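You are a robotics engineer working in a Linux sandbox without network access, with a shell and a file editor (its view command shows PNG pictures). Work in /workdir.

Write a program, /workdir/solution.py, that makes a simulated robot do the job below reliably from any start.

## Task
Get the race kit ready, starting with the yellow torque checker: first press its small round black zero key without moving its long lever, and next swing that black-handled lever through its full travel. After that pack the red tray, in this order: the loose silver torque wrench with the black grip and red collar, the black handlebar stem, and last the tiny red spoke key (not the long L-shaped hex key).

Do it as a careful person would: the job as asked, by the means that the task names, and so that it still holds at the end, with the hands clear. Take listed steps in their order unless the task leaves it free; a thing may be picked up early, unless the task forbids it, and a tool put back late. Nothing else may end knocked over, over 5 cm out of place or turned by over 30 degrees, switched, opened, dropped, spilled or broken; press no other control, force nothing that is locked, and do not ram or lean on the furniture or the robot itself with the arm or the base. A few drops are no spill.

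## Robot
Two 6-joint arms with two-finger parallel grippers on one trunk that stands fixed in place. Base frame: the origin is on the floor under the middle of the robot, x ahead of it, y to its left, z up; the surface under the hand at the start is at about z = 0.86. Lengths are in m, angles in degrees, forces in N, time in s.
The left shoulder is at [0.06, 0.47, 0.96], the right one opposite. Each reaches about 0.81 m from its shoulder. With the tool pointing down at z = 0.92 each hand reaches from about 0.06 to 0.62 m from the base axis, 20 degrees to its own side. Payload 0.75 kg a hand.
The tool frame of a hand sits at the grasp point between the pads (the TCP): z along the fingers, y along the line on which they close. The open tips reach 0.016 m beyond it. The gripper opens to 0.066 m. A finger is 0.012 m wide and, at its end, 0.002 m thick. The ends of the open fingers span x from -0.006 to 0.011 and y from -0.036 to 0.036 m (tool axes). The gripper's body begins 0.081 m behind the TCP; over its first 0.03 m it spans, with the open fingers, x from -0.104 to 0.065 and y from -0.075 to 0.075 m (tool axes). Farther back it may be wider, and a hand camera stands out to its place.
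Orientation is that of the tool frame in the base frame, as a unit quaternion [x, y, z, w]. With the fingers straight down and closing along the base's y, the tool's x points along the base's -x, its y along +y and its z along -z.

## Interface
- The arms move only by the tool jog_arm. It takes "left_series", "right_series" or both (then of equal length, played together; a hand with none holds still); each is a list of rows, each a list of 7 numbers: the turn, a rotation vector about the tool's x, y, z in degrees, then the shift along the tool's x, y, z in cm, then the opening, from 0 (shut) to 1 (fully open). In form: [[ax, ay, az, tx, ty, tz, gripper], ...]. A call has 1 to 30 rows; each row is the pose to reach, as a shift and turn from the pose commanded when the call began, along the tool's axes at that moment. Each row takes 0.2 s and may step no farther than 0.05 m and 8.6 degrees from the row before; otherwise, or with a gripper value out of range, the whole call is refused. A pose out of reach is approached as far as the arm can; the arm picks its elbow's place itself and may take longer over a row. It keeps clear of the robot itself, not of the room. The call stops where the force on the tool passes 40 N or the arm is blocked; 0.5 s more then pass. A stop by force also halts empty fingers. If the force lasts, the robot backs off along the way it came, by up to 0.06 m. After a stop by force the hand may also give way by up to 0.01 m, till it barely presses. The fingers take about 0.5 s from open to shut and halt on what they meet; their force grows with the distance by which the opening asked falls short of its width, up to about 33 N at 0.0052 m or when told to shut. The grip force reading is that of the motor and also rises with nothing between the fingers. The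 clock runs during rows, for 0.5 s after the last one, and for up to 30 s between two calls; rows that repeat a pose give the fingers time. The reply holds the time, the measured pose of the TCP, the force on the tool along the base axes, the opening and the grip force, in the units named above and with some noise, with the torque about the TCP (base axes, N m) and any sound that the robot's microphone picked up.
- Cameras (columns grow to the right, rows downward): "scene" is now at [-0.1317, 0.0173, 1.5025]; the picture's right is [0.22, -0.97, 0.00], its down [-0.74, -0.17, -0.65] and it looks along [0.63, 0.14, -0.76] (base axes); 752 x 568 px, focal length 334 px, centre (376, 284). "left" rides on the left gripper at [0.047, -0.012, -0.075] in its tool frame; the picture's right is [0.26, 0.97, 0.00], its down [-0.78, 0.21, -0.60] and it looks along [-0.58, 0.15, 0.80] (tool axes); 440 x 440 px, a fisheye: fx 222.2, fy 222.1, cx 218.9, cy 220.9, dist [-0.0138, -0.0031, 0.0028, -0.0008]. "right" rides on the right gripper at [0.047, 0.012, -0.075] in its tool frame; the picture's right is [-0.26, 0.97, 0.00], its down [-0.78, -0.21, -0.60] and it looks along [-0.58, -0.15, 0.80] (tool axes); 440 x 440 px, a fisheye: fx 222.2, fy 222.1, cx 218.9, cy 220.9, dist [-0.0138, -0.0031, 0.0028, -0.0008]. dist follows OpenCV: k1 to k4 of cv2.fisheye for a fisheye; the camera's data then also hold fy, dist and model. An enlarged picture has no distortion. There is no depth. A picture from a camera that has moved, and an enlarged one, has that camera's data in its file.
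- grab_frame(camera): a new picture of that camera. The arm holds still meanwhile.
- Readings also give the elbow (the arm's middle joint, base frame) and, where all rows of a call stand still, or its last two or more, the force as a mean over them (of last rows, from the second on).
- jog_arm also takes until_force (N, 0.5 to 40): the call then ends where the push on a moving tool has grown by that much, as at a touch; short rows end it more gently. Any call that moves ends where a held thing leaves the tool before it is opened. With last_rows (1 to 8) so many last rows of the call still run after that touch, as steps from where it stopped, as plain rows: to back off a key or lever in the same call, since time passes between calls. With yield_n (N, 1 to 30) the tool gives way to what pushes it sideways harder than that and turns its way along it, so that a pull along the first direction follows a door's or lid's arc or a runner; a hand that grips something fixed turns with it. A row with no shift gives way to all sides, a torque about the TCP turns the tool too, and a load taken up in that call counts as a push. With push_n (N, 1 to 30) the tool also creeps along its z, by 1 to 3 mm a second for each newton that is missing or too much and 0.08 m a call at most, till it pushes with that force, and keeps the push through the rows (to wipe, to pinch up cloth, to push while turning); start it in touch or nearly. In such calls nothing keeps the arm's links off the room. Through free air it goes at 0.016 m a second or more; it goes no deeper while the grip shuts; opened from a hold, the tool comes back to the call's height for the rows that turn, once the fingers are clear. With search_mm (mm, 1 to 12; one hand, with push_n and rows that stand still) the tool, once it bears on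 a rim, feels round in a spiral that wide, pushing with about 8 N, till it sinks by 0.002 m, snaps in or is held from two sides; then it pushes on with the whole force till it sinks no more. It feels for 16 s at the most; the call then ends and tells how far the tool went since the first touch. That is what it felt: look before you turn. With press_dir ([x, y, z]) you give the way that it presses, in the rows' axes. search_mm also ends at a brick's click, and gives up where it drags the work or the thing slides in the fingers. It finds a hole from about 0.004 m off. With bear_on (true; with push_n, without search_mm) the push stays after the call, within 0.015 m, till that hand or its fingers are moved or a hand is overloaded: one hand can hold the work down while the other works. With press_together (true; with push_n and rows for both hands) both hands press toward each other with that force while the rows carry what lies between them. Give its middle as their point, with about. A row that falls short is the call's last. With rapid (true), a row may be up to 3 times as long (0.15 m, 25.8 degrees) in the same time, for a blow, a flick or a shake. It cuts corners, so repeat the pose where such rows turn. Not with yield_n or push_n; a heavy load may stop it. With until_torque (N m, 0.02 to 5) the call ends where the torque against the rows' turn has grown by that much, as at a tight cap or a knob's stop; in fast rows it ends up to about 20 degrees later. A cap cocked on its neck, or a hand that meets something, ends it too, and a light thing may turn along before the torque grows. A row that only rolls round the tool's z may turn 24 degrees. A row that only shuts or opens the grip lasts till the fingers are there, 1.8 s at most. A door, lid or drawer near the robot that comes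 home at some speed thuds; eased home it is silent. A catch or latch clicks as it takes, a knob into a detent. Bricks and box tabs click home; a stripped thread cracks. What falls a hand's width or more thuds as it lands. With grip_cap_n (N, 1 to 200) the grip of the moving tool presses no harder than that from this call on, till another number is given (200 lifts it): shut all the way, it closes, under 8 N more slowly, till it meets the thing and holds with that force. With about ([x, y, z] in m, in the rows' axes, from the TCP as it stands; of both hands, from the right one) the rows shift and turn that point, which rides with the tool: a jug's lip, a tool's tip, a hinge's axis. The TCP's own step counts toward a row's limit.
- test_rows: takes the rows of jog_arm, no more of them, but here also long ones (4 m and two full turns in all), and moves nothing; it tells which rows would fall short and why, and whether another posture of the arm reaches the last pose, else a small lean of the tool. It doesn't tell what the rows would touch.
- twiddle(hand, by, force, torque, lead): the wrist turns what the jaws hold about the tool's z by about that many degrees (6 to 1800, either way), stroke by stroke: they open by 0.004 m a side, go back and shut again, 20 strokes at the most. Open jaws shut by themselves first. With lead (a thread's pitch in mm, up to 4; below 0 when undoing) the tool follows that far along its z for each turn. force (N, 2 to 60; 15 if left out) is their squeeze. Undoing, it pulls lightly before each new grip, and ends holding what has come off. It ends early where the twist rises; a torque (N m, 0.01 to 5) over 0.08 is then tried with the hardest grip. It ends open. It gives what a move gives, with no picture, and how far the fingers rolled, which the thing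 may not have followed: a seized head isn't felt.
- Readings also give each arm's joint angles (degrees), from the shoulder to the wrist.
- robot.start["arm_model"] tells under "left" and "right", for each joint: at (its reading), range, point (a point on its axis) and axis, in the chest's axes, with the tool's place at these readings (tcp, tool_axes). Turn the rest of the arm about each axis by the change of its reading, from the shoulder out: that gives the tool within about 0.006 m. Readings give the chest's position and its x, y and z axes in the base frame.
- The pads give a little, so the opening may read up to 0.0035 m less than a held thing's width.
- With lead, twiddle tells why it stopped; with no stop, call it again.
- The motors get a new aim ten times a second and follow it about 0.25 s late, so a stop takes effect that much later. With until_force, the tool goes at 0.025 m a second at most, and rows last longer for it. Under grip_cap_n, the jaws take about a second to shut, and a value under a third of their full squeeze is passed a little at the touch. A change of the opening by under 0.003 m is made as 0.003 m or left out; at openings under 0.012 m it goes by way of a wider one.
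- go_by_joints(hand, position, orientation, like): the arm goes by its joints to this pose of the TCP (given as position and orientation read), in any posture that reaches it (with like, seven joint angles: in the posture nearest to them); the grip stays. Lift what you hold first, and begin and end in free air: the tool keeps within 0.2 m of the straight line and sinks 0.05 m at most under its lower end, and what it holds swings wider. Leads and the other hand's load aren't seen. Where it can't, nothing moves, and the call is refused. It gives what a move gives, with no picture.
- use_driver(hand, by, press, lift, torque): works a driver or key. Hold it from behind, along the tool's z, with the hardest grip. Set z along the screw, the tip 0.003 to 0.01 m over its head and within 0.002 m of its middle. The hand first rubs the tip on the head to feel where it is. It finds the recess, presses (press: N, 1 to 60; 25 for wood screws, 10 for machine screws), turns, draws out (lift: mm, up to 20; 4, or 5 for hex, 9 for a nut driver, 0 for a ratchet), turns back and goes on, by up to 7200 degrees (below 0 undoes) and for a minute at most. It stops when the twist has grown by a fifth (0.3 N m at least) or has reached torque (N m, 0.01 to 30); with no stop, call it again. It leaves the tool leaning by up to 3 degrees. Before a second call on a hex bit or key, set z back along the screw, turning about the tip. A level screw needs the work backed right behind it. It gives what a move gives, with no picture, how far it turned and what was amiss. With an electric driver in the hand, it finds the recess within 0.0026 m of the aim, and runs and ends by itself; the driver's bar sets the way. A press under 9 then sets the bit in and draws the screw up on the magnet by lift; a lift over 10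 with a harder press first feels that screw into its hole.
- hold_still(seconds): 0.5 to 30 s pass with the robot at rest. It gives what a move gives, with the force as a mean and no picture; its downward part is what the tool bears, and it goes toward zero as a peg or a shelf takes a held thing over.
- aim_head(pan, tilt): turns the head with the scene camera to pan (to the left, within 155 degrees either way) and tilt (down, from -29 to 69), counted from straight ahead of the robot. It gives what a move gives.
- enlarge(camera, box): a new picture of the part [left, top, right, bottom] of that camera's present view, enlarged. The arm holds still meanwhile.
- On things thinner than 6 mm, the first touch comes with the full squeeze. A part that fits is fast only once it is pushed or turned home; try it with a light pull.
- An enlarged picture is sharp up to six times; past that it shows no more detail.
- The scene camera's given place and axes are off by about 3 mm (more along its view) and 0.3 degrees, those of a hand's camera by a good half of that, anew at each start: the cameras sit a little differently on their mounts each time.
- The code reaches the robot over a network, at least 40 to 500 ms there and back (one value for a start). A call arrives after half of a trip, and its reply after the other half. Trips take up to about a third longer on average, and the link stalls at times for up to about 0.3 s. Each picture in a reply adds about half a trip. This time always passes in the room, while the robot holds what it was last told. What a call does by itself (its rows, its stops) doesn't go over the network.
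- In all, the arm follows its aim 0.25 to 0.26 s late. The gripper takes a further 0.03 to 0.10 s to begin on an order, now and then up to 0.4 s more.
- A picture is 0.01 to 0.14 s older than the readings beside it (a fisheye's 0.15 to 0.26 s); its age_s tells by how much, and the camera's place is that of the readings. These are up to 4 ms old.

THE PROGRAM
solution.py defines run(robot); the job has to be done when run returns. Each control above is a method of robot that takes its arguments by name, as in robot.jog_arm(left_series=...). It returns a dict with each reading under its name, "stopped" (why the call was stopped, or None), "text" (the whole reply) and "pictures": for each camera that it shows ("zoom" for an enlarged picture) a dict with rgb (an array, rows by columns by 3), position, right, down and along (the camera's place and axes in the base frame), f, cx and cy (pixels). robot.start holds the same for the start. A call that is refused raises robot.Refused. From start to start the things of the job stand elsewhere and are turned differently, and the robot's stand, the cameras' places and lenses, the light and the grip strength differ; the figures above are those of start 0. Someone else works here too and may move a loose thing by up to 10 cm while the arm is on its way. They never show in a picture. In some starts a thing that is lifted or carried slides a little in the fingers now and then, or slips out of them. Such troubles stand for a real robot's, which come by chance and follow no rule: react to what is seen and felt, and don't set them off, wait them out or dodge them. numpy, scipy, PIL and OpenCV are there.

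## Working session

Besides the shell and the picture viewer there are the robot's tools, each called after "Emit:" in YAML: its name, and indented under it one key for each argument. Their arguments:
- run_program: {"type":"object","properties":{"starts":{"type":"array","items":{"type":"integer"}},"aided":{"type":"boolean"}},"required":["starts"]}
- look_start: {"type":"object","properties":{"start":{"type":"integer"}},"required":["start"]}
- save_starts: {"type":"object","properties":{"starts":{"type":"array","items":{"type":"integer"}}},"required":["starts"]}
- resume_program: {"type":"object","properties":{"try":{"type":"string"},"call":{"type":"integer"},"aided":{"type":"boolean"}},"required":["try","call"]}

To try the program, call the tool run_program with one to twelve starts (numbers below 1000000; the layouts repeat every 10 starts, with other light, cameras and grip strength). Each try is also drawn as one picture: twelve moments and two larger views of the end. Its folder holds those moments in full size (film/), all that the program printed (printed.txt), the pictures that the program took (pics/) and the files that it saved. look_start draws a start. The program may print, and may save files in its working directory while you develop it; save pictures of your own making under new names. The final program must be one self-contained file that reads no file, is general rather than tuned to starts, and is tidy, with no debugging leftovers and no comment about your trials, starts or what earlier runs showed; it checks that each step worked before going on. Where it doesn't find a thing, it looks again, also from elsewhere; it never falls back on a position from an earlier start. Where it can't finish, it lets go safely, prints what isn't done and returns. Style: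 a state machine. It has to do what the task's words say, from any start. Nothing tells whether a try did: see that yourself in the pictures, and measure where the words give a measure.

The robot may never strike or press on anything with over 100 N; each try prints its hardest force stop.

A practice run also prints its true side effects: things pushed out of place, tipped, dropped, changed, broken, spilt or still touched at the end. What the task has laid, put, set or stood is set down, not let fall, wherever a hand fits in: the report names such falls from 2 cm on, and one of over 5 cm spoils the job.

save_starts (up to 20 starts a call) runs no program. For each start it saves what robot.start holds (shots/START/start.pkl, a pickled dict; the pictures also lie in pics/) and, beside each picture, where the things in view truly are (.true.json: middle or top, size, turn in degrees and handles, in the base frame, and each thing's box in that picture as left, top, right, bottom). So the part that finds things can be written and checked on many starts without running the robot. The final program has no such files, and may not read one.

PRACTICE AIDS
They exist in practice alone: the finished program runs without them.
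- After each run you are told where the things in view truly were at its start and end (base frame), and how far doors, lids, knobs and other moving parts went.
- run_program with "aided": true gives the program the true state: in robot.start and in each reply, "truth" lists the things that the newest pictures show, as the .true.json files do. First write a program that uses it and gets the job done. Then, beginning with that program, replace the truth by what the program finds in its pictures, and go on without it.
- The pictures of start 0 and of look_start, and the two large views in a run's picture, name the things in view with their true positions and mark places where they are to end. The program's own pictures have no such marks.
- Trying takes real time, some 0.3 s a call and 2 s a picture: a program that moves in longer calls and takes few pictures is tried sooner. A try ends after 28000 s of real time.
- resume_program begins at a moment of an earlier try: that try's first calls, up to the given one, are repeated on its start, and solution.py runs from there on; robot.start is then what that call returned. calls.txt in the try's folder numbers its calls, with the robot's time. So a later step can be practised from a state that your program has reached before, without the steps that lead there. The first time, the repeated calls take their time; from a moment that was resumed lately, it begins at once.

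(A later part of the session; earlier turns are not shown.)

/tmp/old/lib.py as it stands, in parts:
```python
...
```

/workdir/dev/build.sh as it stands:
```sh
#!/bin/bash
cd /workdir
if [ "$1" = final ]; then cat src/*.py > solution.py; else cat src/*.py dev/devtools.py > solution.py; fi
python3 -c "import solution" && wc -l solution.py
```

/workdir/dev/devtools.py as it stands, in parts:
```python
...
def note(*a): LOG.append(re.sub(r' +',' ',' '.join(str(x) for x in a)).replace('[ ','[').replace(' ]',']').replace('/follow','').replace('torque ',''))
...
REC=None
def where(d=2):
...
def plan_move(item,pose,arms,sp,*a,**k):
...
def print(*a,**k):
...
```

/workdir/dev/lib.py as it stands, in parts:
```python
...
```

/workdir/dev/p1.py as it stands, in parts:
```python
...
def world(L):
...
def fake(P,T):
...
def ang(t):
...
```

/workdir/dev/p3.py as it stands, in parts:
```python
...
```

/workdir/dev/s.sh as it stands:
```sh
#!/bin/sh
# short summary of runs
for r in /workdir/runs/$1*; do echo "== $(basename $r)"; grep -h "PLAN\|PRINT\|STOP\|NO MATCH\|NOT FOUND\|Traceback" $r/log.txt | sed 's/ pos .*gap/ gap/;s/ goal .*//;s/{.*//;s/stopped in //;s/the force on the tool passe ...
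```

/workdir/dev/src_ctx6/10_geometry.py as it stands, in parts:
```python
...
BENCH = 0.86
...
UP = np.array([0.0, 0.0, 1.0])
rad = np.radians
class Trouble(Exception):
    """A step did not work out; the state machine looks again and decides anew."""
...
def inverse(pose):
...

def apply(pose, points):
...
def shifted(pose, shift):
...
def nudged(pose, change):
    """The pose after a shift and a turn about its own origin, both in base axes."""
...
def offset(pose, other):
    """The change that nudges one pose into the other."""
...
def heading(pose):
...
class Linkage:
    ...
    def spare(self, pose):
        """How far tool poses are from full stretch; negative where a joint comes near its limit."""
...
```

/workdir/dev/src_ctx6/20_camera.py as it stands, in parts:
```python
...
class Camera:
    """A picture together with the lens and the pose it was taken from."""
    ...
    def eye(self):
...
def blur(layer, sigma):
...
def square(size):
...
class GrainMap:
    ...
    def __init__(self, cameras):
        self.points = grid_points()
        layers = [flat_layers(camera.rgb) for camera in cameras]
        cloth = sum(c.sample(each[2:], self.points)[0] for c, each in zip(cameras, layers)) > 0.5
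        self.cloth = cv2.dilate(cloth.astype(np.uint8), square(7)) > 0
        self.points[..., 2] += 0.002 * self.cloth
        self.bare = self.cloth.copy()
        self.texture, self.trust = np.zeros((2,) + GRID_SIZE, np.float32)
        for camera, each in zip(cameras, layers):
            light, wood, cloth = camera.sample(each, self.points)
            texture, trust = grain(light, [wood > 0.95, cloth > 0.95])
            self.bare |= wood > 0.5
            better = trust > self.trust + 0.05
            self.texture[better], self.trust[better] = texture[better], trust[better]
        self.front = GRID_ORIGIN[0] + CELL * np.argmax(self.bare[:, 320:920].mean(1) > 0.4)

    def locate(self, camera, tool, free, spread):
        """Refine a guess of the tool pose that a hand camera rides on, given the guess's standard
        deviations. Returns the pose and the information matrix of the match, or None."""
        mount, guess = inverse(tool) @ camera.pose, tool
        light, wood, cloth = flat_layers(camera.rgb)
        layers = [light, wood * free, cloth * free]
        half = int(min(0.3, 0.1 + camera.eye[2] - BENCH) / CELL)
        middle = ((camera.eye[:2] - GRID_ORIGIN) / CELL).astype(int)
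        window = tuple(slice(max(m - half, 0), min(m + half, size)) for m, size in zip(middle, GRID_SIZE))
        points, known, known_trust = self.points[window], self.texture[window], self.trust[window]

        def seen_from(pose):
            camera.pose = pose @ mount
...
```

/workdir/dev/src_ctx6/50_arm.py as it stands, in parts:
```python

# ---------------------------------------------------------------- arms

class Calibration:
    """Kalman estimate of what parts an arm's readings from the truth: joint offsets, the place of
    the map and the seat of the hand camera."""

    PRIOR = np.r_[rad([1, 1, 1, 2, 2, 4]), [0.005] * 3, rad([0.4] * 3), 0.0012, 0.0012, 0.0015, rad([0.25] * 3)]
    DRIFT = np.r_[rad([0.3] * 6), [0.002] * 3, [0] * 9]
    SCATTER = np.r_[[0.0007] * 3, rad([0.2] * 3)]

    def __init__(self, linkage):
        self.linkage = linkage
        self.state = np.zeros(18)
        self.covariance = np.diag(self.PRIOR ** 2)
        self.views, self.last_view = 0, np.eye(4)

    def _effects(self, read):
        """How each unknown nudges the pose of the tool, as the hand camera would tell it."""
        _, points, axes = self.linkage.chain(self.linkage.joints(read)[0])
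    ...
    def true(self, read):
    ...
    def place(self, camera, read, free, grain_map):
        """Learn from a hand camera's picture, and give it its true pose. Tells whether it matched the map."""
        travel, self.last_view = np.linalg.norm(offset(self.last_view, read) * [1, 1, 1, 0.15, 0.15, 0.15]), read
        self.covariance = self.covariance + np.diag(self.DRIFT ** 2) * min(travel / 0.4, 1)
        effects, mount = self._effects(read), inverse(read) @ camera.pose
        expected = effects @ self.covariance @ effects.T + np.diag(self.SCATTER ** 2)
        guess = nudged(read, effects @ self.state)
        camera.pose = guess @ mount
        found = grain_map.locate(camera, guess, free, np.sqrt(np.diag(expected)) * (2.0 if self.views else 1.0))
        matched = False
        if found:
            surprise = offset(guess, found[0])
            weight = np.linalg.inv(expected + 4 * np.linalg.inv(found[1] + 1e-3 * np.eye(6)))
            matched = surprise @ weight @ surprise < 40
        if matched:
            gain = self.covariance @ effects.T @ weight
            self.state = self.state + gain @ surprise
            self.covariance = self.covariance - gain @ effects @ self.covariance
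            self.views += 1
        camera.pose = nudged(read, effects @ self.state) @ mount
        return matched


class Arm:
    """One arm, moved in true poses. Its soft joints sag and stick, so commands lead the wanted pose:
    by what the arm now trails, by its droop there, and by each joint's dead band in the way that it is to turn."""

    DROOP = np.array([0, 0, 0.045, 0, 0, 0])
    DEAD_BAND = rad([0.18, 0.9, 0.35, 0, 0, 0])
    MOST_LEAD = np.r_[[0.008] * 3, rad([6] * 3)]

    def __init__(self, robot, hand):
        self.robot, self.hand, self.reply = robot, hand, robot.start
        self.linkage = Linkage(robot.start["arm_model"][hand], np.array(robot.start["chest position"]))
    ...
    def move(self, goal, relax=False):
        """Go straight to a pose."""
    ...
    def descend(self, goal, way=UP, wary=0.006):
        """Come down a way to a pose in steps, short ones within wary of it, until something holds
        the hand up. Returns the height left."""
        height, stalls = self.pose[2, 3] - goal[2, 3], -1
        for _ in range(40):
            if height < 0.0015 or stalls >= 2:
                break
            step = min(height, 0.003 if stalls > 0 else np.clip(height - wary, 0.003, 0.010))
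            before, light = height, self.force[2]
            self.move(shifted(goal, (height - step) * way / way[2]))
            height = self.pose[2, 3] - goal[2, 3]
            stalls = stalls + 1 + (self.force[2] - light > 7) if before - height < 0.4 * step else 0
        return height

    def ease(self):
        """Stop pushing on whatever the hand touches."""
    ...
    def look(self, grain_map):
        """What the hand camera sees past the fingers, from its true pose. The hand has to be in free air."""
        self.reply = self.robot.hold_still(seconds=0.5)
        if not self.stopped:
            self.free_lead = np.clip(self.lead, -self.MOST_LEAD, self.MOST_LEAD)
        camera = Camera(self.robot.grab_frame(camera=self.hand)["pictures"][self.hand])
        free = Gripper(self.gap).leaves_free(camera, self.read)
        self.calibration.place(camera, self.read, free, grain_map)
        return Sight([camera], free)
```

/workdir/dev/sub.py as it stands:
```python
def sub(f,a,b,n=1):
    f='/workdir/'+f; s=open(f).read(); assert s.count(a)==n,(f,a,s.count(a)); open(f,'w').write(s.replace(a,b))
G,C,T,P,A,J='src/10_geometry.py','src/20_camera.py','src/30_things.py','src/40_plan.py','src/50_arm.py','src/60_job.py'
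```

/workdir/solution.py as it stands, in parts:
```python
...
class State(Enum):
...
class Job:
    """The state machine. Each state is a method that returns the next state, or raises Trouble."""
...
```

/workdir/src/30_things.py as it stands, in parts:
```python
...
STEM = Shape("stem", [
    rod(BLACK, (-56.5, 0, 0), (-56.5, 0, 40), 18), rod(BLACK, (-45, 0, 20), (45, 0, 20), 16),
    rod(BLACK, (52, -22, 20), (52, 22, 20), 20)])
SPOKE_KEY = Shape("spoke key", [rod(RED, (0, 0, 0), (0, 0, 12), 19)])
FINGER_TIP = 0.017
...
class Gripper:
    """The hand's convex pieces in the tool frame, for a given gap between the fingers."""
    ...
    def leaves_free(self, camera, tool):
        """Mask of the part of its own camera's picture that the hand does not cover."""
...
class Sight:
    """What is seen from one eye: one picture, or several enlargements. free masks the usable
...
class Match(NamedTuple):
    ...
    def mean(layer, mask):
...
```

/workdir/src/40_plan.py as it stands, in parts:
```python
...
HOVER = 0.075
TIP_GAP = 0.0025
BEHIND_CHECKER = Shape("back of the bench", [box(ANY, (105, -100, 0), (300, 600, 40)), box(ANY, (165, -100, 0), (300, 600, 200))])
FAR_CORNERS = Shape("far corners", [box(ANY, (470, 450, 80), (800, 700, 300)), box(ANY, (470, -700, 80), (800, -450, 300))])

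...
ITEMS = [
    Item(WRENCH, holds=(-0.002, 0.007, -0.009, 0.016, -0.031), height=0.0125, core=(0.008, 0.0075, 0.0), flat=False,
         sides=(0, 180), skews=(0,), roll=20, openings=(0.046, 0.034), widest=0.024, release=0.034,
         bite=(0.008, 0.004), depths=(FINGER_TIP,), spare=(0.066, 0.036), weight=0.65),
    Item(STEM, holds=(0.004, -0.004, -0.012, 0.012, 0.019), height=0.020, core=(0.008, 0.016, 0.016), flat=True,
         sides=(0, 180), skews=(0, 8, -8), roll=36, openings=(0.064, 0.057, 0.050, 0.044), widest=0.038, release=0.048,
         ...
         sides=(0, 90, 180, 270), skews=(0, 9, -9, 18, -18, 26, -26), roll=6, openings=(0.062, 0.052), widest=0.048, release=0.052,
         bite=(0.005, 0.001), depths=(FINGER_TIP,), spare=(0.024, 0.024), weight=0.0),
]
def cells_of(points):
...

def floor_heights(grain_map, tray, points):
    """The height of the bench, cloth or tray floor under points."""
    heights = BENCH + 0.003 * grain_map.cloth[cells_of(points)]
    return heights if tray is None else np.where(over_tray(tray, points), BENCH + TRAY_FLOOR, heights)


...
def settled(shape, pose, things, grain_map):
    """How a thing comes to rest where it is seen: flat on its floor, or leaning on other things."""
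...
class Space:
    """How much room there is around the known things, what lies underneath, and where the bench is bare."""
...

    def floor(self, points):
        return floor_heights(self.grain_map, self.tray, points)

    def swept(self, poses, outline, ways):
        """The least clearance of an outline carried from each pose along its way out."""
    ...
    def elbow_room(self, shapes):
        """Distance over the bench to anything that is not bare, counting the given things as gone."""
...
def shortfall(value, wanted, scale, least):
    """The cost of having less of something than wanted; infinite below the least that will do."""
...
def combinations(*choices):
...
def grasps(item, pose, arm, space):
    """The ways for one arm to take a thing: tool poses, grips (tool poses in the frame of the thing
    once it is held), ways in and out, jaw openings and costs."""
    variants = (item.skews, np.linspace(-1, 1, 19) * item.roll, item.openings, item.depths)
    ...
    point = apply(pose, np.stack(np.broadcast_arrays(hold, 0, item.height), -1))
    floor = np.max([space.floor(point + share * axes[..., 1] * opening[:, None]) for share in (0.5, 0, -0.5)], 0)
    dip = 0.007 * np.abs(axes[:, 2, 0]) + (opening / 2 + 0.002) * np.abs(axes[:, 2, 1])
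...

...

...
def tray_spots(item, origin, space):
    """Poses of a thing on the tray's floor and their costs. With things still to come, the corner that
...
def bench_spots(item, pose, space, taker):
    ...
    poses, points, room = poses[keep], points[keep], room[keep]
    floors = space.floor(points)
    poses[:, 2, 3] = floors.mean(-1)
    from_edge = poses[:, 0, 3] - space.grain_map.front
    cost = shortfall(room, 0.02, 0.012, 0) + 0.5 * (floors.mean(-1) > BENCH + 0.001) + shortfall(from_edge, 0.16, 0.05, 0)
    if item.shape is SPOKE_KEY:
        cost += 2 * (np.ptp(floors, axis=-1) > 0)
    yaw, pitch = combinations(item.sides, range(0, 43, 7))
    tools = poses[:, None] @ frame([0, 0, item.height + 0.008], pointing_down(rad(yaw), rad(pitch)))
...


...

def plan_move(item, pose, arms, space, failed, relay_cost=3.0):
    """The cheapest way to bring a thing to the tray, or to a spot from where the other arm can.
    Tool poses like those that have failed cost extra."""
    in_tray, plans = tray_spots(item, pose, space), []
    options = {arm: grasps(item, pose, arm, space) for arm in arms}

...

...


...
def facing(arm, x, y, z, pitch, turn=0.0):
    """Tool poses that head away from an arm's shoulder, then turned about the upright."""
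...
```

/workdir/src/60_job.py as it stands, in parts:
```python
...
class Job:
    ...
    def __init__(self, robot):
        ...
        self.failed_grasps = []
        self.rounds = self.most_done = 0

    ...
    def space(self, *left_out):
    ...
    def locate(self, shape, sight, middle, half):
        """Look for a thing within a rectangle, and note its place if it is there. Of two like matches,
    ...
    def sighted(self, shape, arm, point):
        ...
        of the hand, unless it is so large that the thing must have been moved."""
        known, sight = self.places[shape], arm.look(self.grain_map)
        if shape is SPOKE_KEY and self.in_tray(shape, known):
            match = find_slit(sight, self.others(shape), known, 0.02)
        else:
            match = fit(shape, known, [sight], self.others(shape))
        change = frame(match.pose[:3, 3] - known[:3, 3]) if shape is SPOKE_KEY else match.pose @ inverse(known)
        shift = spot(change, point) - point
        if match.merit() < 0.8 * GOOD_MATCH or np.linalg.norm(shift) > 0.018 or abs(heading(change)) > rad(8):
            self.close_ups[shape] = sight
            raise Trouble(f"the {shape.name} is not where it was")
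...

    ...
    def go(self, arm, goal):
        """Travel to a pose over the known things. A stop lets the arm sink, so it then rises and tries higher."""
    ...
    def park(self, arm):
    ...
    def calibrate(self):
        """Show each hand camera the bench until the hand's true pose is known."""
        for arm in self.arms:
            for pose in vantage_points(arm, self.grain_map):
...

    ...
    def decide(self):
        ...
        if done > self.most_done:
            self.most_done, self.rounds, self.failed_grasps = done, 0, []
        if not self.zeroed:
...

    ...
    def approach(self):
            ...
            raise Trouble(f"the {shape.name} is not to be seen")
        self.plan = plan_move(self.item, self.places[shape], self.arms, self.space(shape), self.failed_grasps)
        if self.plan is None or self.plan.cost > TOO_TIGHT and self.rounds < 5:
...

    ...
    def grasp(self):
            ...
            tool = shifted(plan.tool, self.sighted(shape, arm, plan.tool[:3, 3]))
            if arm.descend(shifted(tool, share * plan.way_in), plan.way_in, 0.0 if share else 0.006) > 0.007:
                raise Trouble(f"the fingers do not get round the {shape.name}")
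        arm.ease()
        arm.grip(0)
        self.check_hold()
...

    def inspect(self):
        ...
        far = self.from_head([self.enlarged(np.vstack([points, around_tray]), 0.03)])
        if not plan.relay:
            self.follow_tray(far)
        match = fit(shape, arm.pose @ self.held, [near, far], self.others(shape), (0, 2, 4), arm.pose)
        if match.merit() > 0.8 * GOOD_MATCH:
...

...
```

```bash
cd /workdir/dev; python3 - <<'E'
from sub import *
# --- calibration by touch
sub(A,"0.0012, 0.0012, 0.0015, rad([0.25] * 3)]","0.0012, 0.0012, 0.0025, rad([0.25] * 3)]")
sub(A,"        self.views, self.last_view = 0, np.eye(4)\n","        self.views, self.last_view, self.touched = 0, np.eye(4), False\n")
sub(A,'''        effects, mount = self._effects(read), inverse(read) @ camera.pose
        expected = effects @ self.covariance @ effects.T + np.diag(self.SCATTER ** 2)
        guess = nudged(read, effects @ self.state)
        camera.pose = guess @ mount
        found = grain_map.locate(camera, guess, free, np.sqrt(np.diag(expected)) * (2.0 if self.views else 1.0))
        matched = False
        if found:
            surprise = offset(guess, found[0])
            weight = np.linalg.inv(expected + 4 * np.linalg.inv(found[1] + 1e-3 * np.eye(6)))
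            matched = surprise @ weight @ surprise < 40
        if matched:
            gain = self.covariance @ effects.T @ weight
            self.state = self.state + gain @ surprise
            self.covariance = self.covariance - gain @ effects @ self.covariance
            self.views += 1
        camera.pose = nudged(read, effects @ self.state) @ mount
        return matched
''','''        effects, mount = self._effects(read), inverse(read) @ camera.pose
        guess = nudged(read, effects @ self.state)
        spread = np.sqrt(np.diag(effects @ self.covariance @ effects.T) + self.SCATTER ** 2) * (2.0 if self.views else 1.0)
        found = grain_map.locate(camera, mount, guess, free, spread)
        matched = bool(found) and self._learn(effects, offset(guess, found[0]),
                                              np.diag(self.SCATTER ** 2) + 4 * np.linalg.inv(found[1] + 1e-3 * np.eye(6)), 40)
        self.views += matched
        camera.pose = nudged(read, effects @ self.state) @ mount
        return matched

    def touch(self, camera, read, free, grain_map, hand):
        """Learn how the camera is seated above the fingertips, from a picture taken while they stand on the bench."""
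        effects = self._effects(read)
        found = grain_map.locate(camera, inverse(read) @ camera.pose, nudged(read, effects @ self.state), free, self.GIVE)
        if found:
            seat = effects[2:3] * (np.arange(18) >= 12)
            height = apply(found[0], hand.outline)[:, 2].min() - BENCH
            self.touched = self._learn(seat, height - seat @ self.state, self.SCATTER[2] ** 2, 9)

    def _learn(self, effects, surprise, noise, most):
        """Take in a measurement unless it is too unlikely. Tells whether it was taken."""
        weight = np.linalg.inv(effects @ self.covariance @ effects.T + noise)
        if surprise @ weight @ surprise > most:
            return False
        gain = self.covariance @ effects.T @ weight
        self.state = self.state + gain @ surprise
        self.covariance = self.covariance - gain @ effects @ self.covariance
        return True
''')
sub(A,'''    SCATTER = np.r_[[0.0007] * 3, rad([0.2] * 3)]
''','''    SCATTER = np.r_[[0.0007] * 3, rad([0.2] * 3)]
    GIVE = np.r_[[0.004] * 3, rad([0.9] * 3)]
''')
sub(C,'''    def locate(self, camera, tool, free, spread):
        """Refine a guess of the tool pose that a hand camera rides on, given the guess's standard
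        deviations. Returns the pose and the information matrix of the match, or None."""
        mount, guess = inverse(tool) @ camera.pose, tool
''','''    def locate(self, camera, mount, guess, free, spread):
        """Refine a guess of the tool pose that a hand camera is mounted on, given the guess's standard
        deviations. Returns the pose and the information matrix of the match, or None."""
        tool, camera.pose = guess, guess @ mount
''')
sub(A,'''        camera = Camera(self.robot.grab_frame(camera=self.hand)["pictures"][self.hand])
        free = Gripper(self.gap).leaves_free(camera, self.read)
        self.calibration.place(camera, self.read, free, grain_map)
        return Sight([camera], free)
''','''        camera, free = self._picture()
        self.calibration.place(camera, self.read, free, grain_map)
        return Sight([camera], free)

    def feel_bench(self, standing, grain_map):
        """Come down onto the bare bench at a pose in which the fingertips should stand on it, and learn if they do."""
        if self.descend(shifted(standing, -0.016 * UP), wary=0.024) > 0.002:
            self.reply = self.robot.hold_still(seconds=0.5)
            camera, free = self._picture()
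            self.calibration.touch(camera, self.read, free, grain_map, Gripper(self.gap))
        self.move(shifted(standing, HOVER * UP), relax=True)

    def _picture(self):
        camera = Camera(self.robot.grab_frame(camera=self.hand)["pictures"][self.hand])
        return camera, Gripper(self.gap).leaves_free(camera, self.read)
''')
sub(J,'''        """Show each hand camera the bench until the hand's true pose is known."""
''','''        """Show each hand camera the bench until the hand's true pose is known, and let the fingertips feel its height."""
''')
sub(J,'''                    arm.look(self.grain_map)
            self.park(arm)
            if arm.calibration.views < 2:
''','''                    arm.look(self.grain_map)
            if arm.calibration.views >= 2 and not arm.calibration.touched and not self.packed:
                for standing in footholds(arm, self.space())[:1]:
                    self.go(arm, shifted(standing, 0.05 * UP))
                    arm.look(self.grain_map)
                    arm.feel_bench(standing, self.grain_map)
            self.park(arm)
            if arm.calibration.views < 2:
''')
open('/workdir/'+P,'a').write('''

def footholds(arm, space):
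    """Tool poses in which the fingertips stand on bare wood, those with the most room first."""
    x, y = combinations(np.arange(0.26, 0.43, 0.02), arm.side * np.arange(0.0, 0.49, 0.02))
    poses, cells = facing(arm, x, y, BENCH + FINGER_TIP, rad(12)), cells_of(np.stack([x, y], -1))
    wood = cv2.blur(space.grain_map.trust * ~space.grain_map.cloth, (130, 130))[cells]
    usable = ((space.elbow_room([])[cells] > 0.05) & (arm.linkage.spare(poses) > 0.07) & ~space.grain_map.cloth[cells]
              & (space.swept(poses, Gripper(arm.gap).outline, HOVER * UP) > 0.02))
    return poses[usable][np.argsort(-wood[usable])]
''')
# --- no easing in free air
sub(J,'''            if arm.descend(shifted(tool, share * plan.way_in), plan.way_in, 0.0 if share else 0.006) > 0.007:
                raise Trouble(f"the fingers do not get round the {shape.name}")
        arm.ease()
''','''            short = arm.descend(shifted(tool, share * plan.way_in), plan.way_in, 0.0 if share else 0.006)
            if short > 0.007:
                raise Trouble(f"the fingers do not get round the {shape.name}")
        if short > ARRIVED:
            arm.ease()
''')
sub(A,"if height < 0.0015 or stalls >= 2:","if height < ARRIVED or stalls >= 2:")
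sub(A,"step = min(height, 0.003 if stalls","step = min(height - ARRIVED / 4, 0.003 if stalls")
sub(A,"# ---------------------------------------------------------------- arms\n\n","# ---------------------------------------------------------------- arms\n\nARRIVED = 0.0018\n\n\n")
# --- cloth
sub(C,'''        self.cloth = cv2.dilate(cloth.astype(np.uint8), square(7)) > 0
        self.points[..., 2] += 0.002 * self.cloth
        self.bare = self.cloth.copy()
''','''        self.bare = cv2.dilate(cloth.astype(np.uint8), square(7)) > 0
        self.cloth = cv2.morphologyEx(self.bare.astype(np.uint8), cv2.MORPH_CLOSE, square(51)) > 0
        self.points[..., 2] += 0.002 * self.cloth
''')
sub(P,'''    floors = space.floor(points)
    poses[:, 2, 3] = floors.mean(-1)
    from_edge = poses[:, 0, 3] - space.grain_map.front
    cost = shortfall(room, 0.02, 0.012, 0) + 0.5 * (floors.mean(-1) > BENCH + 0.001) + shortfall(from_edge, 0.16, 0.05, 0)
    if item.shape is SPOKE_KEY:
        cost += 2 * (np.ptp(floors, axis=-1) > 0)
''','''    floors = space.floor(points)
    poses[:, 2, 3] = floors.mean(-1)
    on_cloth = cv2.blur(space.grain_map.cloth.astype(np.float32), (50, 50))[cells_of(poses[:, :3, 3])]
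    cost = shortfall(room, 0.02, 0.012, 0) + 2 * on_cloth + shortfall(poses[:, 0, 3] - space.grain_map.front, 0.16, 0.05, 0)
    if item.shape is SPOKE_KEY:
        cost += 2 * (np.ptp(floors, axis=-1) > 0)
''')
# --- relay once
sub(P,'''def plan_move(item, pose, arms, space, failed, relay_cost=3.0):
    """The cheapest way to bring a thing to the tray, or to a spot from where the other arm can.
    Tool poses like those that have failed cost extra."""
    in_tray, plans = tray_spots(item, pose, space), []
''','''def plan_move(item, pose, arms, space, failed, relays):
    """The cheapest way to bring a thing to the tray, or to a spot from where the other arm can.
    Tool poses like those that have failed cost extra, and so does each further relay."""
    in_tray, plans, relay_cost = tray_spots(item, pose, space), [], 3.0 + 6 * relays
''')
sub(J,"self.space(shape), self.failed_grasps)","self.space(shape), self.failed_grasps, self.relays)")
sub(J,"self.rounds = self.most_done = 0","self.rounds = self.relays = self.most_done = 0")
sub(J,"self.most_done, self.rounds, self.failed_grasps = done, 0, []","self.most_done, self.rounds, self.relays, self.failed_grasps = done, 0, 0, []")
sub(J,'''        if not plan.relay:
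            self.packed[shape] = plan.goal
''','''        self.relays += plan.relay
        if not plan.relay:
            self.packed[shape] = plan.goal
''')
sub('dev/devtools.py',"NAMES={","""def _wrap_touch(orig):
    def _wtouch(c,camera,read,free,gm,hand):
        b=c.true(read); loc=gm.locate; got=[]
        gm.locate=lambda *a:(got.append(loc(*a)),got[-1])[1]
        orig(c,camera,read,free,gm,hand); del gm.locate
        note('#%d   TOUCH'%len(REC.log),c.touched,'tips by reading %.1f'%(1e3*(apply(b,hand.outline)[:,2].min()-BENCH)),'by camera',got[0] and '%.1f'%(1e3*(apply(got[0][0],hand.outline)[:,2].min()-BENCH)),got[0] and (offset(b,got[0][0])*np.r_[[1e3]*3,[57.3]*3]),'shift',offset(b,c.true(read))[:3]*1e3,'seat',c.state[12:15]*1e3)
    return _wtouch
Calibration.touch=_wrap_touch(Calibration.touch)
def _wrap_grip(orig):
    def _wgrip(a,gap):
        r=orig(a,gap)
        if gap==0 and 'grasp' in where(): note('   TIPS %.1f'%(1e3*(apply(a.pose,Gripper(a.gap).outline)[:,2].min()-BENCH)),'gap %.1f'%(a.gap*1e3))
        return r
    return _wgrip
Arm.grip=_wrap_grip(Arm.grip)
NAMES={""")
sub('dev/s.sh','PLAN\\|PRINT','PLAN\\|TOUCH\\|PRINT')
E
sed -i 's/plan_move(item,\(P\[[A-Za-z.]*\]\),arms,sp,\[\])/plan_move(item,\1,arms,sp,[],0)/' p1.py p3.py; cat replay.py | head -40; ./build.sh
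```

```text
"""python3 dev/replay.py RUN: replays a run's own solution offline, dumps every fit call to runs/RUN/fits.pkl"""
import sys,os,glob,pickle,cv2,tempfile,io,contextlib,numpy as np
run=os.path.abspath(glob.glob(f'/workdir/runs/{sys.argv[1]}*')[0])
start,log=pickle.load(open(run+'/log.pkl','rb'))
fs=[f for f in sorted(glob.glob(run+'/pics/*.png'),key=lambda f:int(os.path.basename(f).split('_')[0])) if not os.path.basename(f).startswith('000')]
class Fake:
    class Refused(Exception): pass
    def __init__(s): s.start=start; s.k=0; s.p=0
    def __getattr__(s,n):
        def f(**k):
            name,_,_,r,_=log[s.k]; s.k+=1; assert name==n,(s.k,name,n)
            if n in('grab_frame','enlarge'):
                for p in r['pictures'].values(): p['rgb']=cv2.imread(fs[s.p])[...,::-1].copy(); p['file']=fs[s.p]
                s.p+=1
            return r
        return f
G={'__name__':'sol'}; exec(open(run+'/solution.py').read(),G)
os.chdir(tempfile.mkdtemp())
init=G['Camera'].__init__
def _wi(c,p): init(c,p); c.file=p.get('file')
G['Camera'].__init__=_wi
out=[]; fit=G['fit']
key=lambda sh: next((k for k in('CHECKER_AT_REST','CHECKER','LEVER','TRAY','WRENCH','STEM','SPOKE_KEY') if G[k] is sh),None)
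def _wfit(shape,pose,sights,others,*a):
    r=fit(shape,pose,sights,others,*a); w=G['where'](1)
    if 'find' not in w:
        out.append(dict(where=w,k=len(G['REC'].log),shape=key(shape),pose=pose.copy(),args=a,result=tuple(r),truth=dict(G['REC'].truth),others=[(key(s),p.copy()) for s,p in others],
            sights=[dict(cams=[(c.file,c.pose.copy()) for c in s.cameras],free=np.packbits(s.free[0]>0),way=[([p.corners for p in sh.parts],po) for sh,po in s.in_the_way]) for s in sights]))
    return r
G['fit']=_wfit
with contextlib.redirect_stdout(io.StringIO()) as o: G['run'](Fake())
pickle.dump(out,open(run+'/fits.pkl','wb')); print(run,len(out),o.getvalue()[-200:])
1928 solution.py
```

```bash
cd /workdir/dev; cat > touchtest.py <<'E'


def _wsearch(j):
    for arm in j.arms:
        fs=footholds(arm,j.space()); note('footholds',len(fs)); used=[fs[0][:3,3]]
        for f in fs:
            if len(used)<3 and min(np.linalg.norm(f[:3,3]-u) for u in used)>.07:
                used.append(f[:3,3]); j.go(arm,shifted(f,.05*UP)); arm.look(j.grain_map); arm.feel_bench(f,j.grain_map)
        j.park(arm)
    return State.DONE
Job.search=_wsearch
E
cat touchtest.py >> ../solution.py
```

```text
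(no output)
```

Emit:
run_program:
  starts: [102,104,107,54]
  aided: true

```text
start 102: the program ran to its end; ended at 106 s after 69 calls; force stops 0; side effects: none; picture: runs/020_start102/film.png
truly, at the start (base frame, m): torque checker zero key middle [0.53, -0.078, 0.925], slid to -0.0 (shut 0.0, open 0.004); torque checker lever middle [0.585, -0.168, 0.945], turned to 0.0 degrees (shut 0.0, open 30.0); torque wrench middle [0.332, -0.183, 0.876], turned -83.0 degrees; race tray top [0.41, 0.2, 0.864], turned 0.0 degrees; stem middle [0.585, 0.059, 0.88], turned 0.0 degrees; spoke key middle [0.518, -0.169, 0.866], turned -57.0 degrees; red race tray middle [0.41, 0.2, 0.885], turned 0.0 degrees; microfibre cloth middle [0.358, -0.043, 0.861], its own corners [[0.285, 0.036, 0.861], [0.281, -0.111, 0.863], [0.428, -0.119, 0.861], [0.432, 0.028, 0.863]], 100% lying open
truly, at the end (base frame, m): torque checker zero key middle [0.53, -0.078, 0.925], slid to -0.0 (shut 0.0, open 0.004); torque checker lever middle [0.585, -0.168, 0.945], turned to 0.0 degrees (shut 0.0, open 30.0); torque wrench middle [0.332, -0.183, 0.876], turned -83.0 degrees; race tray top [0.41, 0.2, 0.864], turned 0.0 degrees; stem middle [0.585, 0.059, 0.88], turned 0.0 degrees; spoke key middle [0.518, -0.169, 0.866], turned -57.0 degrees; red race tray middle [0.41, 0.2, 0.885], turned 0.0 degrees; clamped wheel middle [0.55, -0.76, 1.27], turned to 0.0 degrees (shut 0.0, open 360.0)
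truly, parts that move: torque checker zero key slides from 0 (shut) to 4 (open) mm: -0 at the start, -0 to -0 on the way, -0 at the end; torque checker lever turns from 0 (shut) to 30 (open) degrees: 0 at the start, 0 to 0 on the way, 0 at the end; clamped wheel turns from 0 (shut) to 360 (open) degrees: 0 at the start, 0 to 0 on the way, 0 at the end; chains drawer slides from 0 (shut) to 470 (open) mm: 0 at the start, 0 to 0 on the way, 0 at the end; spokes drawer slides from 0 (shut) to 470 (open) mm: 0 at the start, 0 to 0 on the way, 0 at the end; bar ends drawer slides from 0 (shut) to 470 (open) mm: 0 at the start, 0 to 0 on the way, 0 at the end; cassettes drawer slides from 0 (shut) to 470 (open) mm: 0 at the start, 0 to 0 on the way, 0 at the end
Not done: press the zero key; swing the lever; pack the torque wrench; pack the stem; pack the spoke key

start 104: the program ran to its end; ended at 157 s after 111 calls; force stops 0; side effects: none; picture: runs/020_start104/film.png
truly, at the start (base frame, m): torque checker zero key middle [0.48, -0.078, 0.925], slid to -0.0 (shut 0.0, open 0.004); torque checker lever middle [0.535, -0.168, 0.945], turned to 0.0 degrees (shut 0.0, open 30.0); torque wrench middle [0.3, -0.241, 0.876], turned 90.0 degrees; race tray top [0.36, 0.2, 0.864], turned 0.0 degrees; stem middle [0.535, 0.059, 0.88], turned 0.0 degrees; spoke key middle [0.4, -0.1, 0.867], turned 0.0 degrees; microfibre cloth middle [0.308, -0.043, 0.861], its own corners [[0.235, 0.036, 0.861], [0.231, -0.111, 0.863], [0.378, -0.119, 0.861], [0.382, 0.028, 0.863]], 100% lying open; red race tray middle [0.36, 0.2, 0.885], turned 0.0 degrees
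truly, at the end (base frame, m): torque checker zero key middle [0.48, -0.078, 0.925], slid to -0.0 (shut 0.0, open 0.004); torque checker lever middle [0.535, -0.168, 0.945], turned to 0.0 degrees (shut 0.0, open 30.0); torque wrench middle [0.3, -0.241, 0.876], turned 90.0 degrees; race tray top [0.36, 0.2, 0.864], turned 0.0 degrees; stem middle [0.535, 0.059, 0.88], turned 0.0 degrees; spoke key middle [0.4, -0.1, 0.867], turned 0.0 degrees; clamped wheel middle [0.5, -0.76, 1.27], turned to 0.0 degrees (shut 0.0, open 360.0); red race tray middle [0.36, 0.2, 0.885], turned 0.0 degrees; brake pad middle [0.55, 0.46, 0.862], turned -90.0 degrees; hex key middle [0.571, 0.315, 0.869], turned -80.0 degrees
truly, parts that move: torque checker zero key slides from 0 (shut) to 4 (open) mm: -0 at the start, -0 to -0 on the way, -0 at the end; torque checker lever turns from 0 (shut) to 30 (open) degrees: 0 at the start, 0 to 0 on the way, 0 at the end; clamped wheel turns from 0 (shut) to 360 (open) degrees: 0 at the start, 0 to 0 on the way, 0 at the end; chains drawer slides from 0 (shut) to 470 (open) mm: 0 at the start, 0 to 0 on the way, 0 at the end; spokes drawer slides from 0 (shut) to 470 (open) mm: 0 at the start, 0 to 0 on the way, 0 at the end; scale tare key slides from 0 (shut) to 4 (open) mm: -0 at the start, -0 to -0 on the way, -0 at the end; thickness gauge plunger slides from 0 (shut) to 45 (open) mm: -0 at the start, -0 to -0 on the way, -0 at the end; bar ends drawer slides from 0 (shut) to 470 (open) mm: 0 at the start, 0 to 0 on the way, 0 at the end
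Not done: press the zero key; swing the lever; pack the torque wrench; pack the stem; pack the spoke key

start 107: the program ran to its end; ended at 173 s after 109 calls; force stops 0; side effects: none; picture: runs/020_start107/film.png
truly, at the start (base frame, m): torque checker zero key middle [0.48, -0.078, 0.925], slid to -0.0 (shut 0.0, open 0.004); torque checker lever middle [0.535, -0.168, 0.945], turned to 0.0 degrees (shut 0.0, open 30.0); torque wrench middle [0.39, -0.259, 0.875], turned -176.0 degrees; race tray top [0.36, 0.2, 0.864], turned 0.0 degrees; stem middle [0.535, 0.059, 0.88], turned 0.0 degrees; spoke key middle [0.412, -0.194, 0.866], turned 28.0 degrees; microfibre cloth middle [0.308, -0.043, 0.861], its own corners [[0.235, 0.036, 0.861], [0.231, -0.111, 0.863], [0.378, -0.119, 0.861], [0.382, 0.028, 0.863]], 100% lying open; brake pad middle [0.55, 0.46, 0.862], turned -90.0 degrees; red race tray middle [0.36, 0.2, 0.885], turned 0.0 degrees; hex key middle [0.571, 0.315, 0.869], turned -80.0 degrees; brake pad middle [0.6, 0.51, 0.862], turned -60.0 degrees
truly, at the end (base frame, m): torque checker zero key middle [0.48, -0.078, 0.925], slid to -0.0 (shut 0.0, open 0.004); torque checker lever middle [0.535, -0.168, 0.945], turned to 0.0 degrees (shut 0.0, open 30.0); torque wrench middle [0.39, -0.259, 0.875], turned -176.0 degrees; race tray top [0.36, 0.2, 0.864], turned 0.0 degrees; stem middle [0.535, 0.059, 0.88], turned 0.0 degrees; spoke key middle [0.412, -0.194, 0.866], turned 28.0 degrees; red race tray middle [0.36, 0.2, 0.885], turned 0.0 degrees; clamped wheel middle [0.5, -0.76, 1.27], turned to 0.0 degrees (shut 0.0, open 360.0); brake pad middle [0.55, 0.46, 0.862], turned -90.0 degrees; hex key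 middle [0.571, 0.315, 0.869], turned -80.0 degrees
truly, parts that move: torque checker zero key slides from 0 (shut) to 4 (open) mm: -0 at the start, -0 to -0 on the way, -0 at the end; torque checker lever turns from 0 (shut) to 30 (open) degrees: 0 at the start, 0 to 0 on the way, 0 at the end; clamped wheel turns from 0 (shut) to 360 (open) degrees: 0 at the start, 0 to 0 on the way, 0 at the end; chains drawer slides from 0 (shut) to 470 (open) mm: 0 at the start, 0 to 0 on the way, 0 at the end; spokes drawer slides from 0 (shut) to 470 (open) mm: 0 at the start, 0 to 0 on the way, 0 at the end; axles drawer slides from 0 (shut) to 470 (open) mm: 0 at the start, 0 to 0 on the way, 0 at the end; scale tare key slides from 0 (shut) to 4 (open) mm: -0 at the start, -0 to -0 on the way, -0 at the end; thickness gauge plunger slides from 0 (shut) to 45 (open) mm: -0 at the start, -0 to -0 on the way, -0 at the end
Not done: press the zero key; swing the lever; pack the torque wrench; pack the stem; pack the spoke key

start 54: the program ran to its end; ended at 151 s after 112 calls; force stops 0; side effects: none; picture: runs/020_start54/film.png
truly, at the start (base frame, m): torque checker zero key middle [0.48, -0.078, 0.925], slid to -0.0 (shut 0.0, open 0.004); torque checker lever middle [0.535, -0.168, 0.945], turned to 0.0 degrees (shut 0.0, open 30.0); torque wrench middle [0.3, -0.241, 0.876], turned 90.0 degrees; race tray top [0.36, 0.2, 0.864], turned 0.0 degrees; stem middle [0.535, 0.059, 0.88], turned 0.0 degrees; spoke key middle [0.4, -0.1, 0.867], turned 0.0 degrees; microfibre cloth middle [0.308, -0.043, 0.861], its own corners [[0.235, 0.036, 0.861], [0.231, -0.111, 0.863], [0.378, -0.119, 0.861], [0.382, 0.028, 0.863]], 100% lying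 open; brake pad middle [0.55, 0.46, 0.862], turned -90.0 degrees; red race tray middle [0.36, 0.2, 0.885], turned 0.0 degrees; hex key middle [0.571, 0.315, 0.869], turned -80.0 degrees; brake pad middle [0.6, 0.51, 0.862], turned -60.0 degrees
truly, at the end (base frame, m): torque checker zero key middle [0.48, -0.078, 0.925], slid to -0.0 (shut 0.0, open 0.004); torque checker lever middle [0.535, -0.168, 0.945], turned to 0.0 degrees (shut 0.0, open 30.0); torque wrench middle [0.3, -0.241, 0.876], turned 90.0 degrees; race tray top [0.36, 0.2, 0.864], turned 0.0 degrees; stem middle [0.535, 0.059, 0.88], turned 0.0 degrees; spoke key middle [0.4, -0.1, 0.867], turned 0.0 degrees; red race tray middle [0.36, 0.2, 0.885], turned 0.0 degrees; clamped wheel middle [0.5, -0.76, 1.27], turned to 0.0 degrees (shut 0.0, open 360.0); brake pad middle [0.55, 0.46, 0.862], turned -90.0 degrees; hex key middle [0.571, 0.315, 0.869], turned -80.0 degrees
truly, parts that move: torque checker zero key slides from 0 (shut) to 4 (open) mm: -0 at the start, -0 to -0 on the way, -0 at the end; torque checker lever turns from 0 (shut) to 30 (open) degrees: 0 at the start, 0 to 0 on the way, 0 at the end; clamped wheel turns from 0 (shut) to 360 (open) degrees: 0 at the start, 0 to 0 on the way, 0 at the end; chains drawer slides from 0 (shut) to 470 (open) mm: 0 at the start, 0 to 0 on the way, 0 at the end; spokes drawer slides from 0 (shut) to 470 (open) mm: 0 at the start, 0 to 0 on the way, 0 at the end; scale tare key slides from 0 (shut) to 4 (open) mm: -0 at the start, -0 to -0 on the way, -0 at the end; bar ends drawer slides from 0 (shut) to 470 (open) mm: 0 at the start, 0 to 0 on the way, 0 at the end; cassettes drawer slides from 0 (shut) to 470 (open) mm: 0 at the start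, 0 to 0 on the way, 0 at the end
Not done: press the zero key; swing the lever; pack the torque wrench; pack the stem; pack the spoke key
```

```bash
cd /workdir; for r in runs/020*; do echo == $r; grep -E "TOUCH|footholds|PRINT c|Trace" $r/log.txt | cut -c1-150; done; grep -B12 -m1 TOUCH runs/020_start104/log.txt | cut -c1-170
```

```text
== runs/020_start102
#28 TOUCH True tips by reading 1.1 by camera 1.6 [-0.7 0.2 0.5 0. -0. 0.1] shift [0. 0. -1.1] seat [-0.2 -0.2 -1.4]
#52 TOUCH True tips by reading -0.9 by camera -0.3 [0.3 -0.3 0.8 0.2 -0.1 0.2] shift [-0. 0. 0.1] seat [-0.4 0.1 0.4]
footholds 19
#67 TOUCH True tips by reading 0.2 by camera 1.7 [-0.1 0.2 1.5 -0. 0.1 -0.1] shift [0. 0. -0.1] seat [-0.2 -0.2 -1.5]
footholds 12
== runs/020_start104
#28 TOUCH True tips by reading -0.6 by camera -1.1 [0.3 -0.2 -0.5 0. -0.2 -0.] shift [-0. -0. 0.6] seat [-0.3 0. 1.3]
#51 TOUCH True tips by reading -0.3 by camera 0.4 [-0.3 -0. 0.7 0.1 -0.3 -0.] shift [0. -0. -0.2] seat [-0.2 0.1 -0.2]
footholds 29
#67 TOUCH True tips by reading -0.2 by camera -1.4 [0.6 0.2 -1.1 -0. -0.3 -0.1] shift [0. -0. 0.2] seat [-0.3 0.1 1.5]
#81 TOUCH True tips by reading 0.2 by camera -0.8 [0.2 0.4 -1. 0. -0.2 -0.1] shift [0. 0. -0.1] seat [-0.3 0.1 1.4]
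footholds 22
#95 TOUCH True tips by reading -0.7 by camera 0.4 [-0.3 -0.4 1.1 0. -0. -0.] shift [0. -0. -0.] seat [-0.2 0.1 -0.3]
#109 TOUCH True tips by reading -0.3 by camera 0.1 [-0.3 -0. 0.5 0.3 -0.2 0.1] shift [-0. 0. 0.1] seat [-0.2 0.1 -0.2]
== runs/020_start107
#28 TOUCH True tips by reading 0.8 by camera 0.6 [-0.4 0.3 -0.1 -0.2 0. 0.1] shift [0. 0. -0.4] seat [-0.1 0.1 -0.6]
#51 TOUCH True tips by reading 1.2 by camera 1.1 [-0.1 0.3 -0. 0.1 -0.3 0.] shift [0. -0.1 -0.7] seat [-0.1 0.4 -1.]
footholds 29
#65 TOUCH True tips by reading 0.6 by camera 0.6 [-0.3 0.4 0. -0.1 -0. -0.] shift [0. 0. -0.] seat [-0.1 0.1 -0.6]
#79 TOUCH True tips by reading 0.5 by camera 0.8 [-0.3 0.1 0.4 0. 0.1 0.1] shift [0. 0. -0.1] seat [-0.1 0.1 -0.7]
footholds 22
#93 TOUCH True tips by reading 0.1 by camera 1.3 [-0.3 0.2 1.1 0. -0. 0.1] shift [0. -0. -0.1] seat [-0.2 0.4 -1.1]
#107 TOUCH True tips by reading -0.2 by camera 1.1 [-0.1 0.3 1.2 0.1 -0. 0.1] shift [0. -0. -0.] seat [-0.2 0.4 -1.1]
== runs/020_start54
#29 TOUCH True tips by reading -1.9 by camera -2.2 [0.1 0.7 -0.2 -0.1 -0.2 0.] shift [-0. -0.1 1.7] seat [-0.1 0.5 2.2]
#52 TOUCH True tips by reading 1.1 by camera 1.5 [-0.7 -0.8 0.5 0.2 0.1 0.1] shift [0. -0. -0.7] seat [0. -0.5 -1.5]
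footholds 28
#67 TOUCH True tips by reading 0.6 by camera -2.2 [0.5 0.5 -2.7 -0.2 -0.1 -0.2] shift [0. -0. 0.1] seat [-0.1 0.5 2.3]
#80 TOUCH True tips by reading 0.2 by camera -2.2 [0.3 0.6 -2.3 -0.1 -0.1 -0.] shift [-0. -0. 0.] seat [-0.1 0.5 2.3]
footholds 22
#95 TOUCH True tips by reading 0.3 by camera 1.8 [-0.7 -1.3 1.4 0.1 0.1 0.] shift [0. -0. -0.2] seat [-0. -0.6 -1.7]
#110 TOUCH True tips by reading 0.2 by camera 1.6 [-0.7 -0.6 1.4 0.1 0.1 0.] shift [-0. 0. 0.] seat [-0. -0.6 -1.7]
#13 look matched shift [-3.8 0.4 -0.] [-0.1 0.2 0.1]
#14 t27 calibrate/go r n10 pos [338.7 -221.5 1027.6] err [-1.3 -1.5 -2.4] lag [0.4 1.3 -4.4] F [12. 8.7 3.3] gap 66.0 spare 182 
#16 look matched shift [-0.8 0.8 0.8] [0.2 0.2 0.1]
#17 t35 calibrate/go r n16 pos [299.3 -456.3 923.1] err [-0.7 3.7 -3.9] lag [-0.4 3.1 -2.8] F [11.2 0.8 1.8] gap 66.0 spare 356 
#19 look matched shift [1. -1.2 0.2] [-0. -0.2 -0.1]
#20 t37 calibrate/feel_bench/descend/move r n1 pos [298.9 -459.5 911.4] err [-1.1 0.5 -1.7] lag [-0.3 2. 2.7] F [0.6 -2.5 6.5] gap 66.0 spare 361 
#21 t38 calibrate/feel_bench/descend/move r n1 pos [300.3 -460.6 901.8] err [0.3 -0.6 0.4] lag [0.2 1.4 3.1] F [0. -1.5 6.1] gap 66.0 spare 366 
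#22 t39 calibrate/feel_bench/descend/move r n1 pos [299.9 -460. 891.3] err [-0.1 -0. -0.5] lag [0.3 2.8 2.5] F [-0.3 1.7 6.3] gap 66.0 spare 373 
#23 t40 calibrate/feel_bench/descend/move r n1 pos [299.6 -460.3 884.2] err [-0.4 -0.3 -0.8] lag [0.1 1.9 1.7] F [-0.2 0.8 7.3] gap 66.0 spare 377 
#24 t40 calibrate/feel_bench/descend/move r n1 pos [299.7 -459.8 881.8] err [-0.3 0.2 0.6] lag [-0.1 1.4 2.3] F [1.1 -1. 8.2] gap 66.0 spare 378 
#25 t41 calibrate/feel_bench/descend/move r n1 pos [300.4 -459.7 878.7] err [0.4 0.3 -0.1] lag [0.4 3.1 2.2] F [0.8 -1.5 7.7] gap 66.0 spare 380 
#26 t42 calibrate/feel_bench/descend/move r n1 pos [300.7 -459.8 878.2] err [0.7 0.2 2.5] lag [1.2 3.3 4.6] F [-3. 0. 19.6] gap 66.0 spare 380 
#28 TOUCH True tips by reading -0.6 by camera -1.1 [0.3 -0.2 -0.5 0. -0.2 -0.] shift [-0. -0. 0.6] seat [-0.3 0. 1.3]
```

```bash
cd /workdir/dev; python3 - <<'E'
from sub import *
sub(P,"TIP_GAP = 0.0025\n","TIP_GAP = 0.002\nCLOTH_FLAT, CLOTH_RIPPLED = 0.001, 0.0045\n")
sub(P,'''def floor_heights(grain_map, tray, points):
    """The height of the bench, cloth or tray floor under points."""
    heights = BENCH + 0.003 * grain_map.cloth[cells_of(points)]
''','''def floor_heights(grain_map, tray, points, cloth=CLOTH_FLAT):
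    """The height of the bench, cloth or tray floor under points."""
    heights = BENCH + cloth * grain_map.cloth[cells_of(points)]
''')
sub(P,'''    def floor(self, points):
        return floor_heights(self.grain_map, self.tray, points)
''','''    def floor(self, points, cloth=CLOTH_FLAT):
        return floor_heights(self.grain_map, self.tray, points, cloth)
''')
sub(P,"space.floor(point + share * axes[..., 1] * opening[:, None]) for share in (0.5, 0, -0.5)], 0)",
      "space.floor(point + share * axes[..., 1] * opening[:, None], CLOTH_RIPPLED) for share in (0.5, 0, -0.5)], 0)")
sub(P,"bite=(0.008, 0.004), depths=(FINGER_TIP,), spare=(0.066","bite=(0.008, 0.003), depths=(FINGER_TIP,), spare=(0.066")
sub(P,"bite=(0.005, 0.001)","bite=(0.005, 0.0)")
E
./build.sh; cat > p6.py <<'E'
from p1 import *
for L in map(int,sys.argv[1:]):
    arms,P,T=world(L)
    for i,item in enumerate(ITEMS):
        for k in range(3):
            t0=time.time(); g,eye=fake(P,T); sp=Space([(s,p) for s,p in P.items() if s is not item.shape],g,eye)
            P[item.shape]=settled(item.shape,P[item.shape],[(s,p) for s,p in P.items() if s is not item.shape],g)
            pl=plan_move(item,P[item.shape],arms,sp,[],k)
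            if pl is None: print(L,item.shape.name,'NO PLAN'); break
            a=pl.arm
            if item.shape is not STEM: print(L,item.shape.name[-6:],a.hand[0],'relay' if pl.relay else 'tray ','cost %.1f'%pl.cost,ang(pl.tool),'open %.0f'%(pl.opening*1e3),'spare %.0f'%(1e3*a.linkage.spare(pl.tool)),'room %.0f'%(1e3*sp.swept(pl.tool,Gripper(pl.opening).outline,pl.way_in)),'tips %.1f'%(1e3*(apply(pl.tool,Gripper(pl.opening).outline)[:,2].min()-BENCH)),'goal',(pl.goal[:2,3]*1e3).round(),'%.0f'%np.degrees(heading(pl.goal)))
            P[item.shape]=pl.goal
            if not pl.relay: break
E
(timeout 560 python3 p6.py 0 1 2 3 4 > /tmp/a.txt &  timeout 560 python3 p6.py 5 6 7 8 9 > /tmp/b.txt; wait); cat /tmp/a.txt /tmp/b.txt
```

```text
1929 solution.py
0 wrench r relay cost 8.7 tilt0 roll0 open 46 spare 167 room 45 tips 2.0 goal [325. -60.] 105
0 wrench l tray  cost 5.0 tilt24 roll0 open 46 spare 83 room 22 tips 6.1 goal [360. 248.] 177
0 ke key l tray  cost 7.7 tilt32 roll0 open 62 spare 54 room 8 tips 1.5 goal [264. 152.] 120
1 wrench l tray  cost 7.5 tilt40 roll0 open 46 spare 71 room 42 tips 1.7 goal [360. 248.] -3
1 ke key r tray  cost 4.4 tilt36 roll0 open 62 spare 147 room 20 tips 1.4 goal [280. 168.] 180
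2 wrench r relay cost 9.1 tilt9 roll-4 open 46 spare 220 room 45 tips 2.1 goal [385. -45.] -60
2 wrench l tray  cost 5.2 tilt24 roll0 open 46 spare 79 room 37 tips 6.1 goal [410. 248.] -3
2 ke key r relay cost 6.0 tilt16 roll0 open 62 spare 101 room 16 tips 1.7 goal [400.   0.] -45
2 ke key l tray  cost 1.4 tilt12 roll0 open 62 spare 55 room 26 tips 6.3 goal [346. 184.] -15
3 wrench r relay cost 8.0 tilt2 roll2 open 46 spare 226 room 45 tips 2.2 goal [340. -45.] 120
3 wrench l tray  cost 4.7 tilt20 roll0 open 46 spare 85 room 45 tips 6.2 goal [360. 248.] 177
3 ke key r relay cost 8.6 tilt5 roll5 open 52 spare 84 room 8 tips 2.0 goal [355. -45.] -75
3 ke key l tray  cost 1.9 tilt16 roll0 open 62 spare 55 room 30 tips 6.2 goal [296. 152.] -45
4 wrench r relay cost 8.5 tilt0 roll0 open 46 spare 256 room 45 tips 2.0 goal [340. -60.] 105
4 wrench l tray  cost 5.4 tilt24 roll0 open 46 spare 84 room 37 tips 6.1 goal [360. 248.] 177
4 ke key r tray  cost 4.7 tilt36 roll0 open 62 spare 170 room 13 tips 1.4 goal [280. 168.] 90
5 wrench r relay cost 9.3 tilt0 roll0 open 46 spare 221 room 45 tips 2.0 goal [ 310. -120.] -75
5 wrench l tray  cost 5.0 tilt36 roll0 open 46 spare 71 room 14 tips 1.9 goal [376. 209.] -86
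5 ke key r tray  cost 3.2 tilt36 roll0 open 62 spare 236 room 14 tips 1.4 goal [297. 143.] -179
6 wrench r relay cost 8.2 tilt4 roll0 open 46 spare 149 room 41 tips 1.9 goal [340. -45.] 120
6 wrench l tray  cost 4.7 tilt20 roll0 open 46 spare 85 room 27 tips 6.2 goal [360. 248.] 177
6 ke key l tray  cost 4.7 tilt20 roll-1 open 62 spare 70 room 10 tips 1.7 goal [296. 168.] -105
7 wrench r relay cost 8.3 tilt4 roll0 open 46 spare 184 room 15 tips 1.9 goal [340. -45.] 120
7 wrench l tray  cost 4.7 tilt20 roll0 open 46 spare 85 room 45 tips 6.2 goal [360. 248.] 177
7 ke key r tray  cost 4.2 tilt36 roll0 open 62 spare 263 room 41 tips 1.4 goal [280. 168.] 90
8 wrench r tray  cost 7.6 tilt40 roll2 open 46 spare 286 room 45 tips 1.5 goal [334. 144.] 92
8 ke key r tray  cost 3.9 tilt36 roll0 open 62 spare 186 room 14 tips 1.4 goal [400.  83.] 2
9 wrench r relay cost 7.6 tilt12 roll-2 open 46 spare 218 room 45 tips 1.8 goal [370. -15.] 90
9 wrench l tray  cost 5.0 tilt24 roll0 open 46 spare 87 room 21 tips 6.1 goal [344. 289.] 1
9 ke key r relay cost 6.4 tilt28 roll0 open 52 spare 159 room 8 tips 1.5 goal [370.  60.] -105
9 ke key l tray  cost 0.0 tilt0 roll0 open 62 spare 80 room 17 tips 2.0 goal [268. 219.] -86
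```

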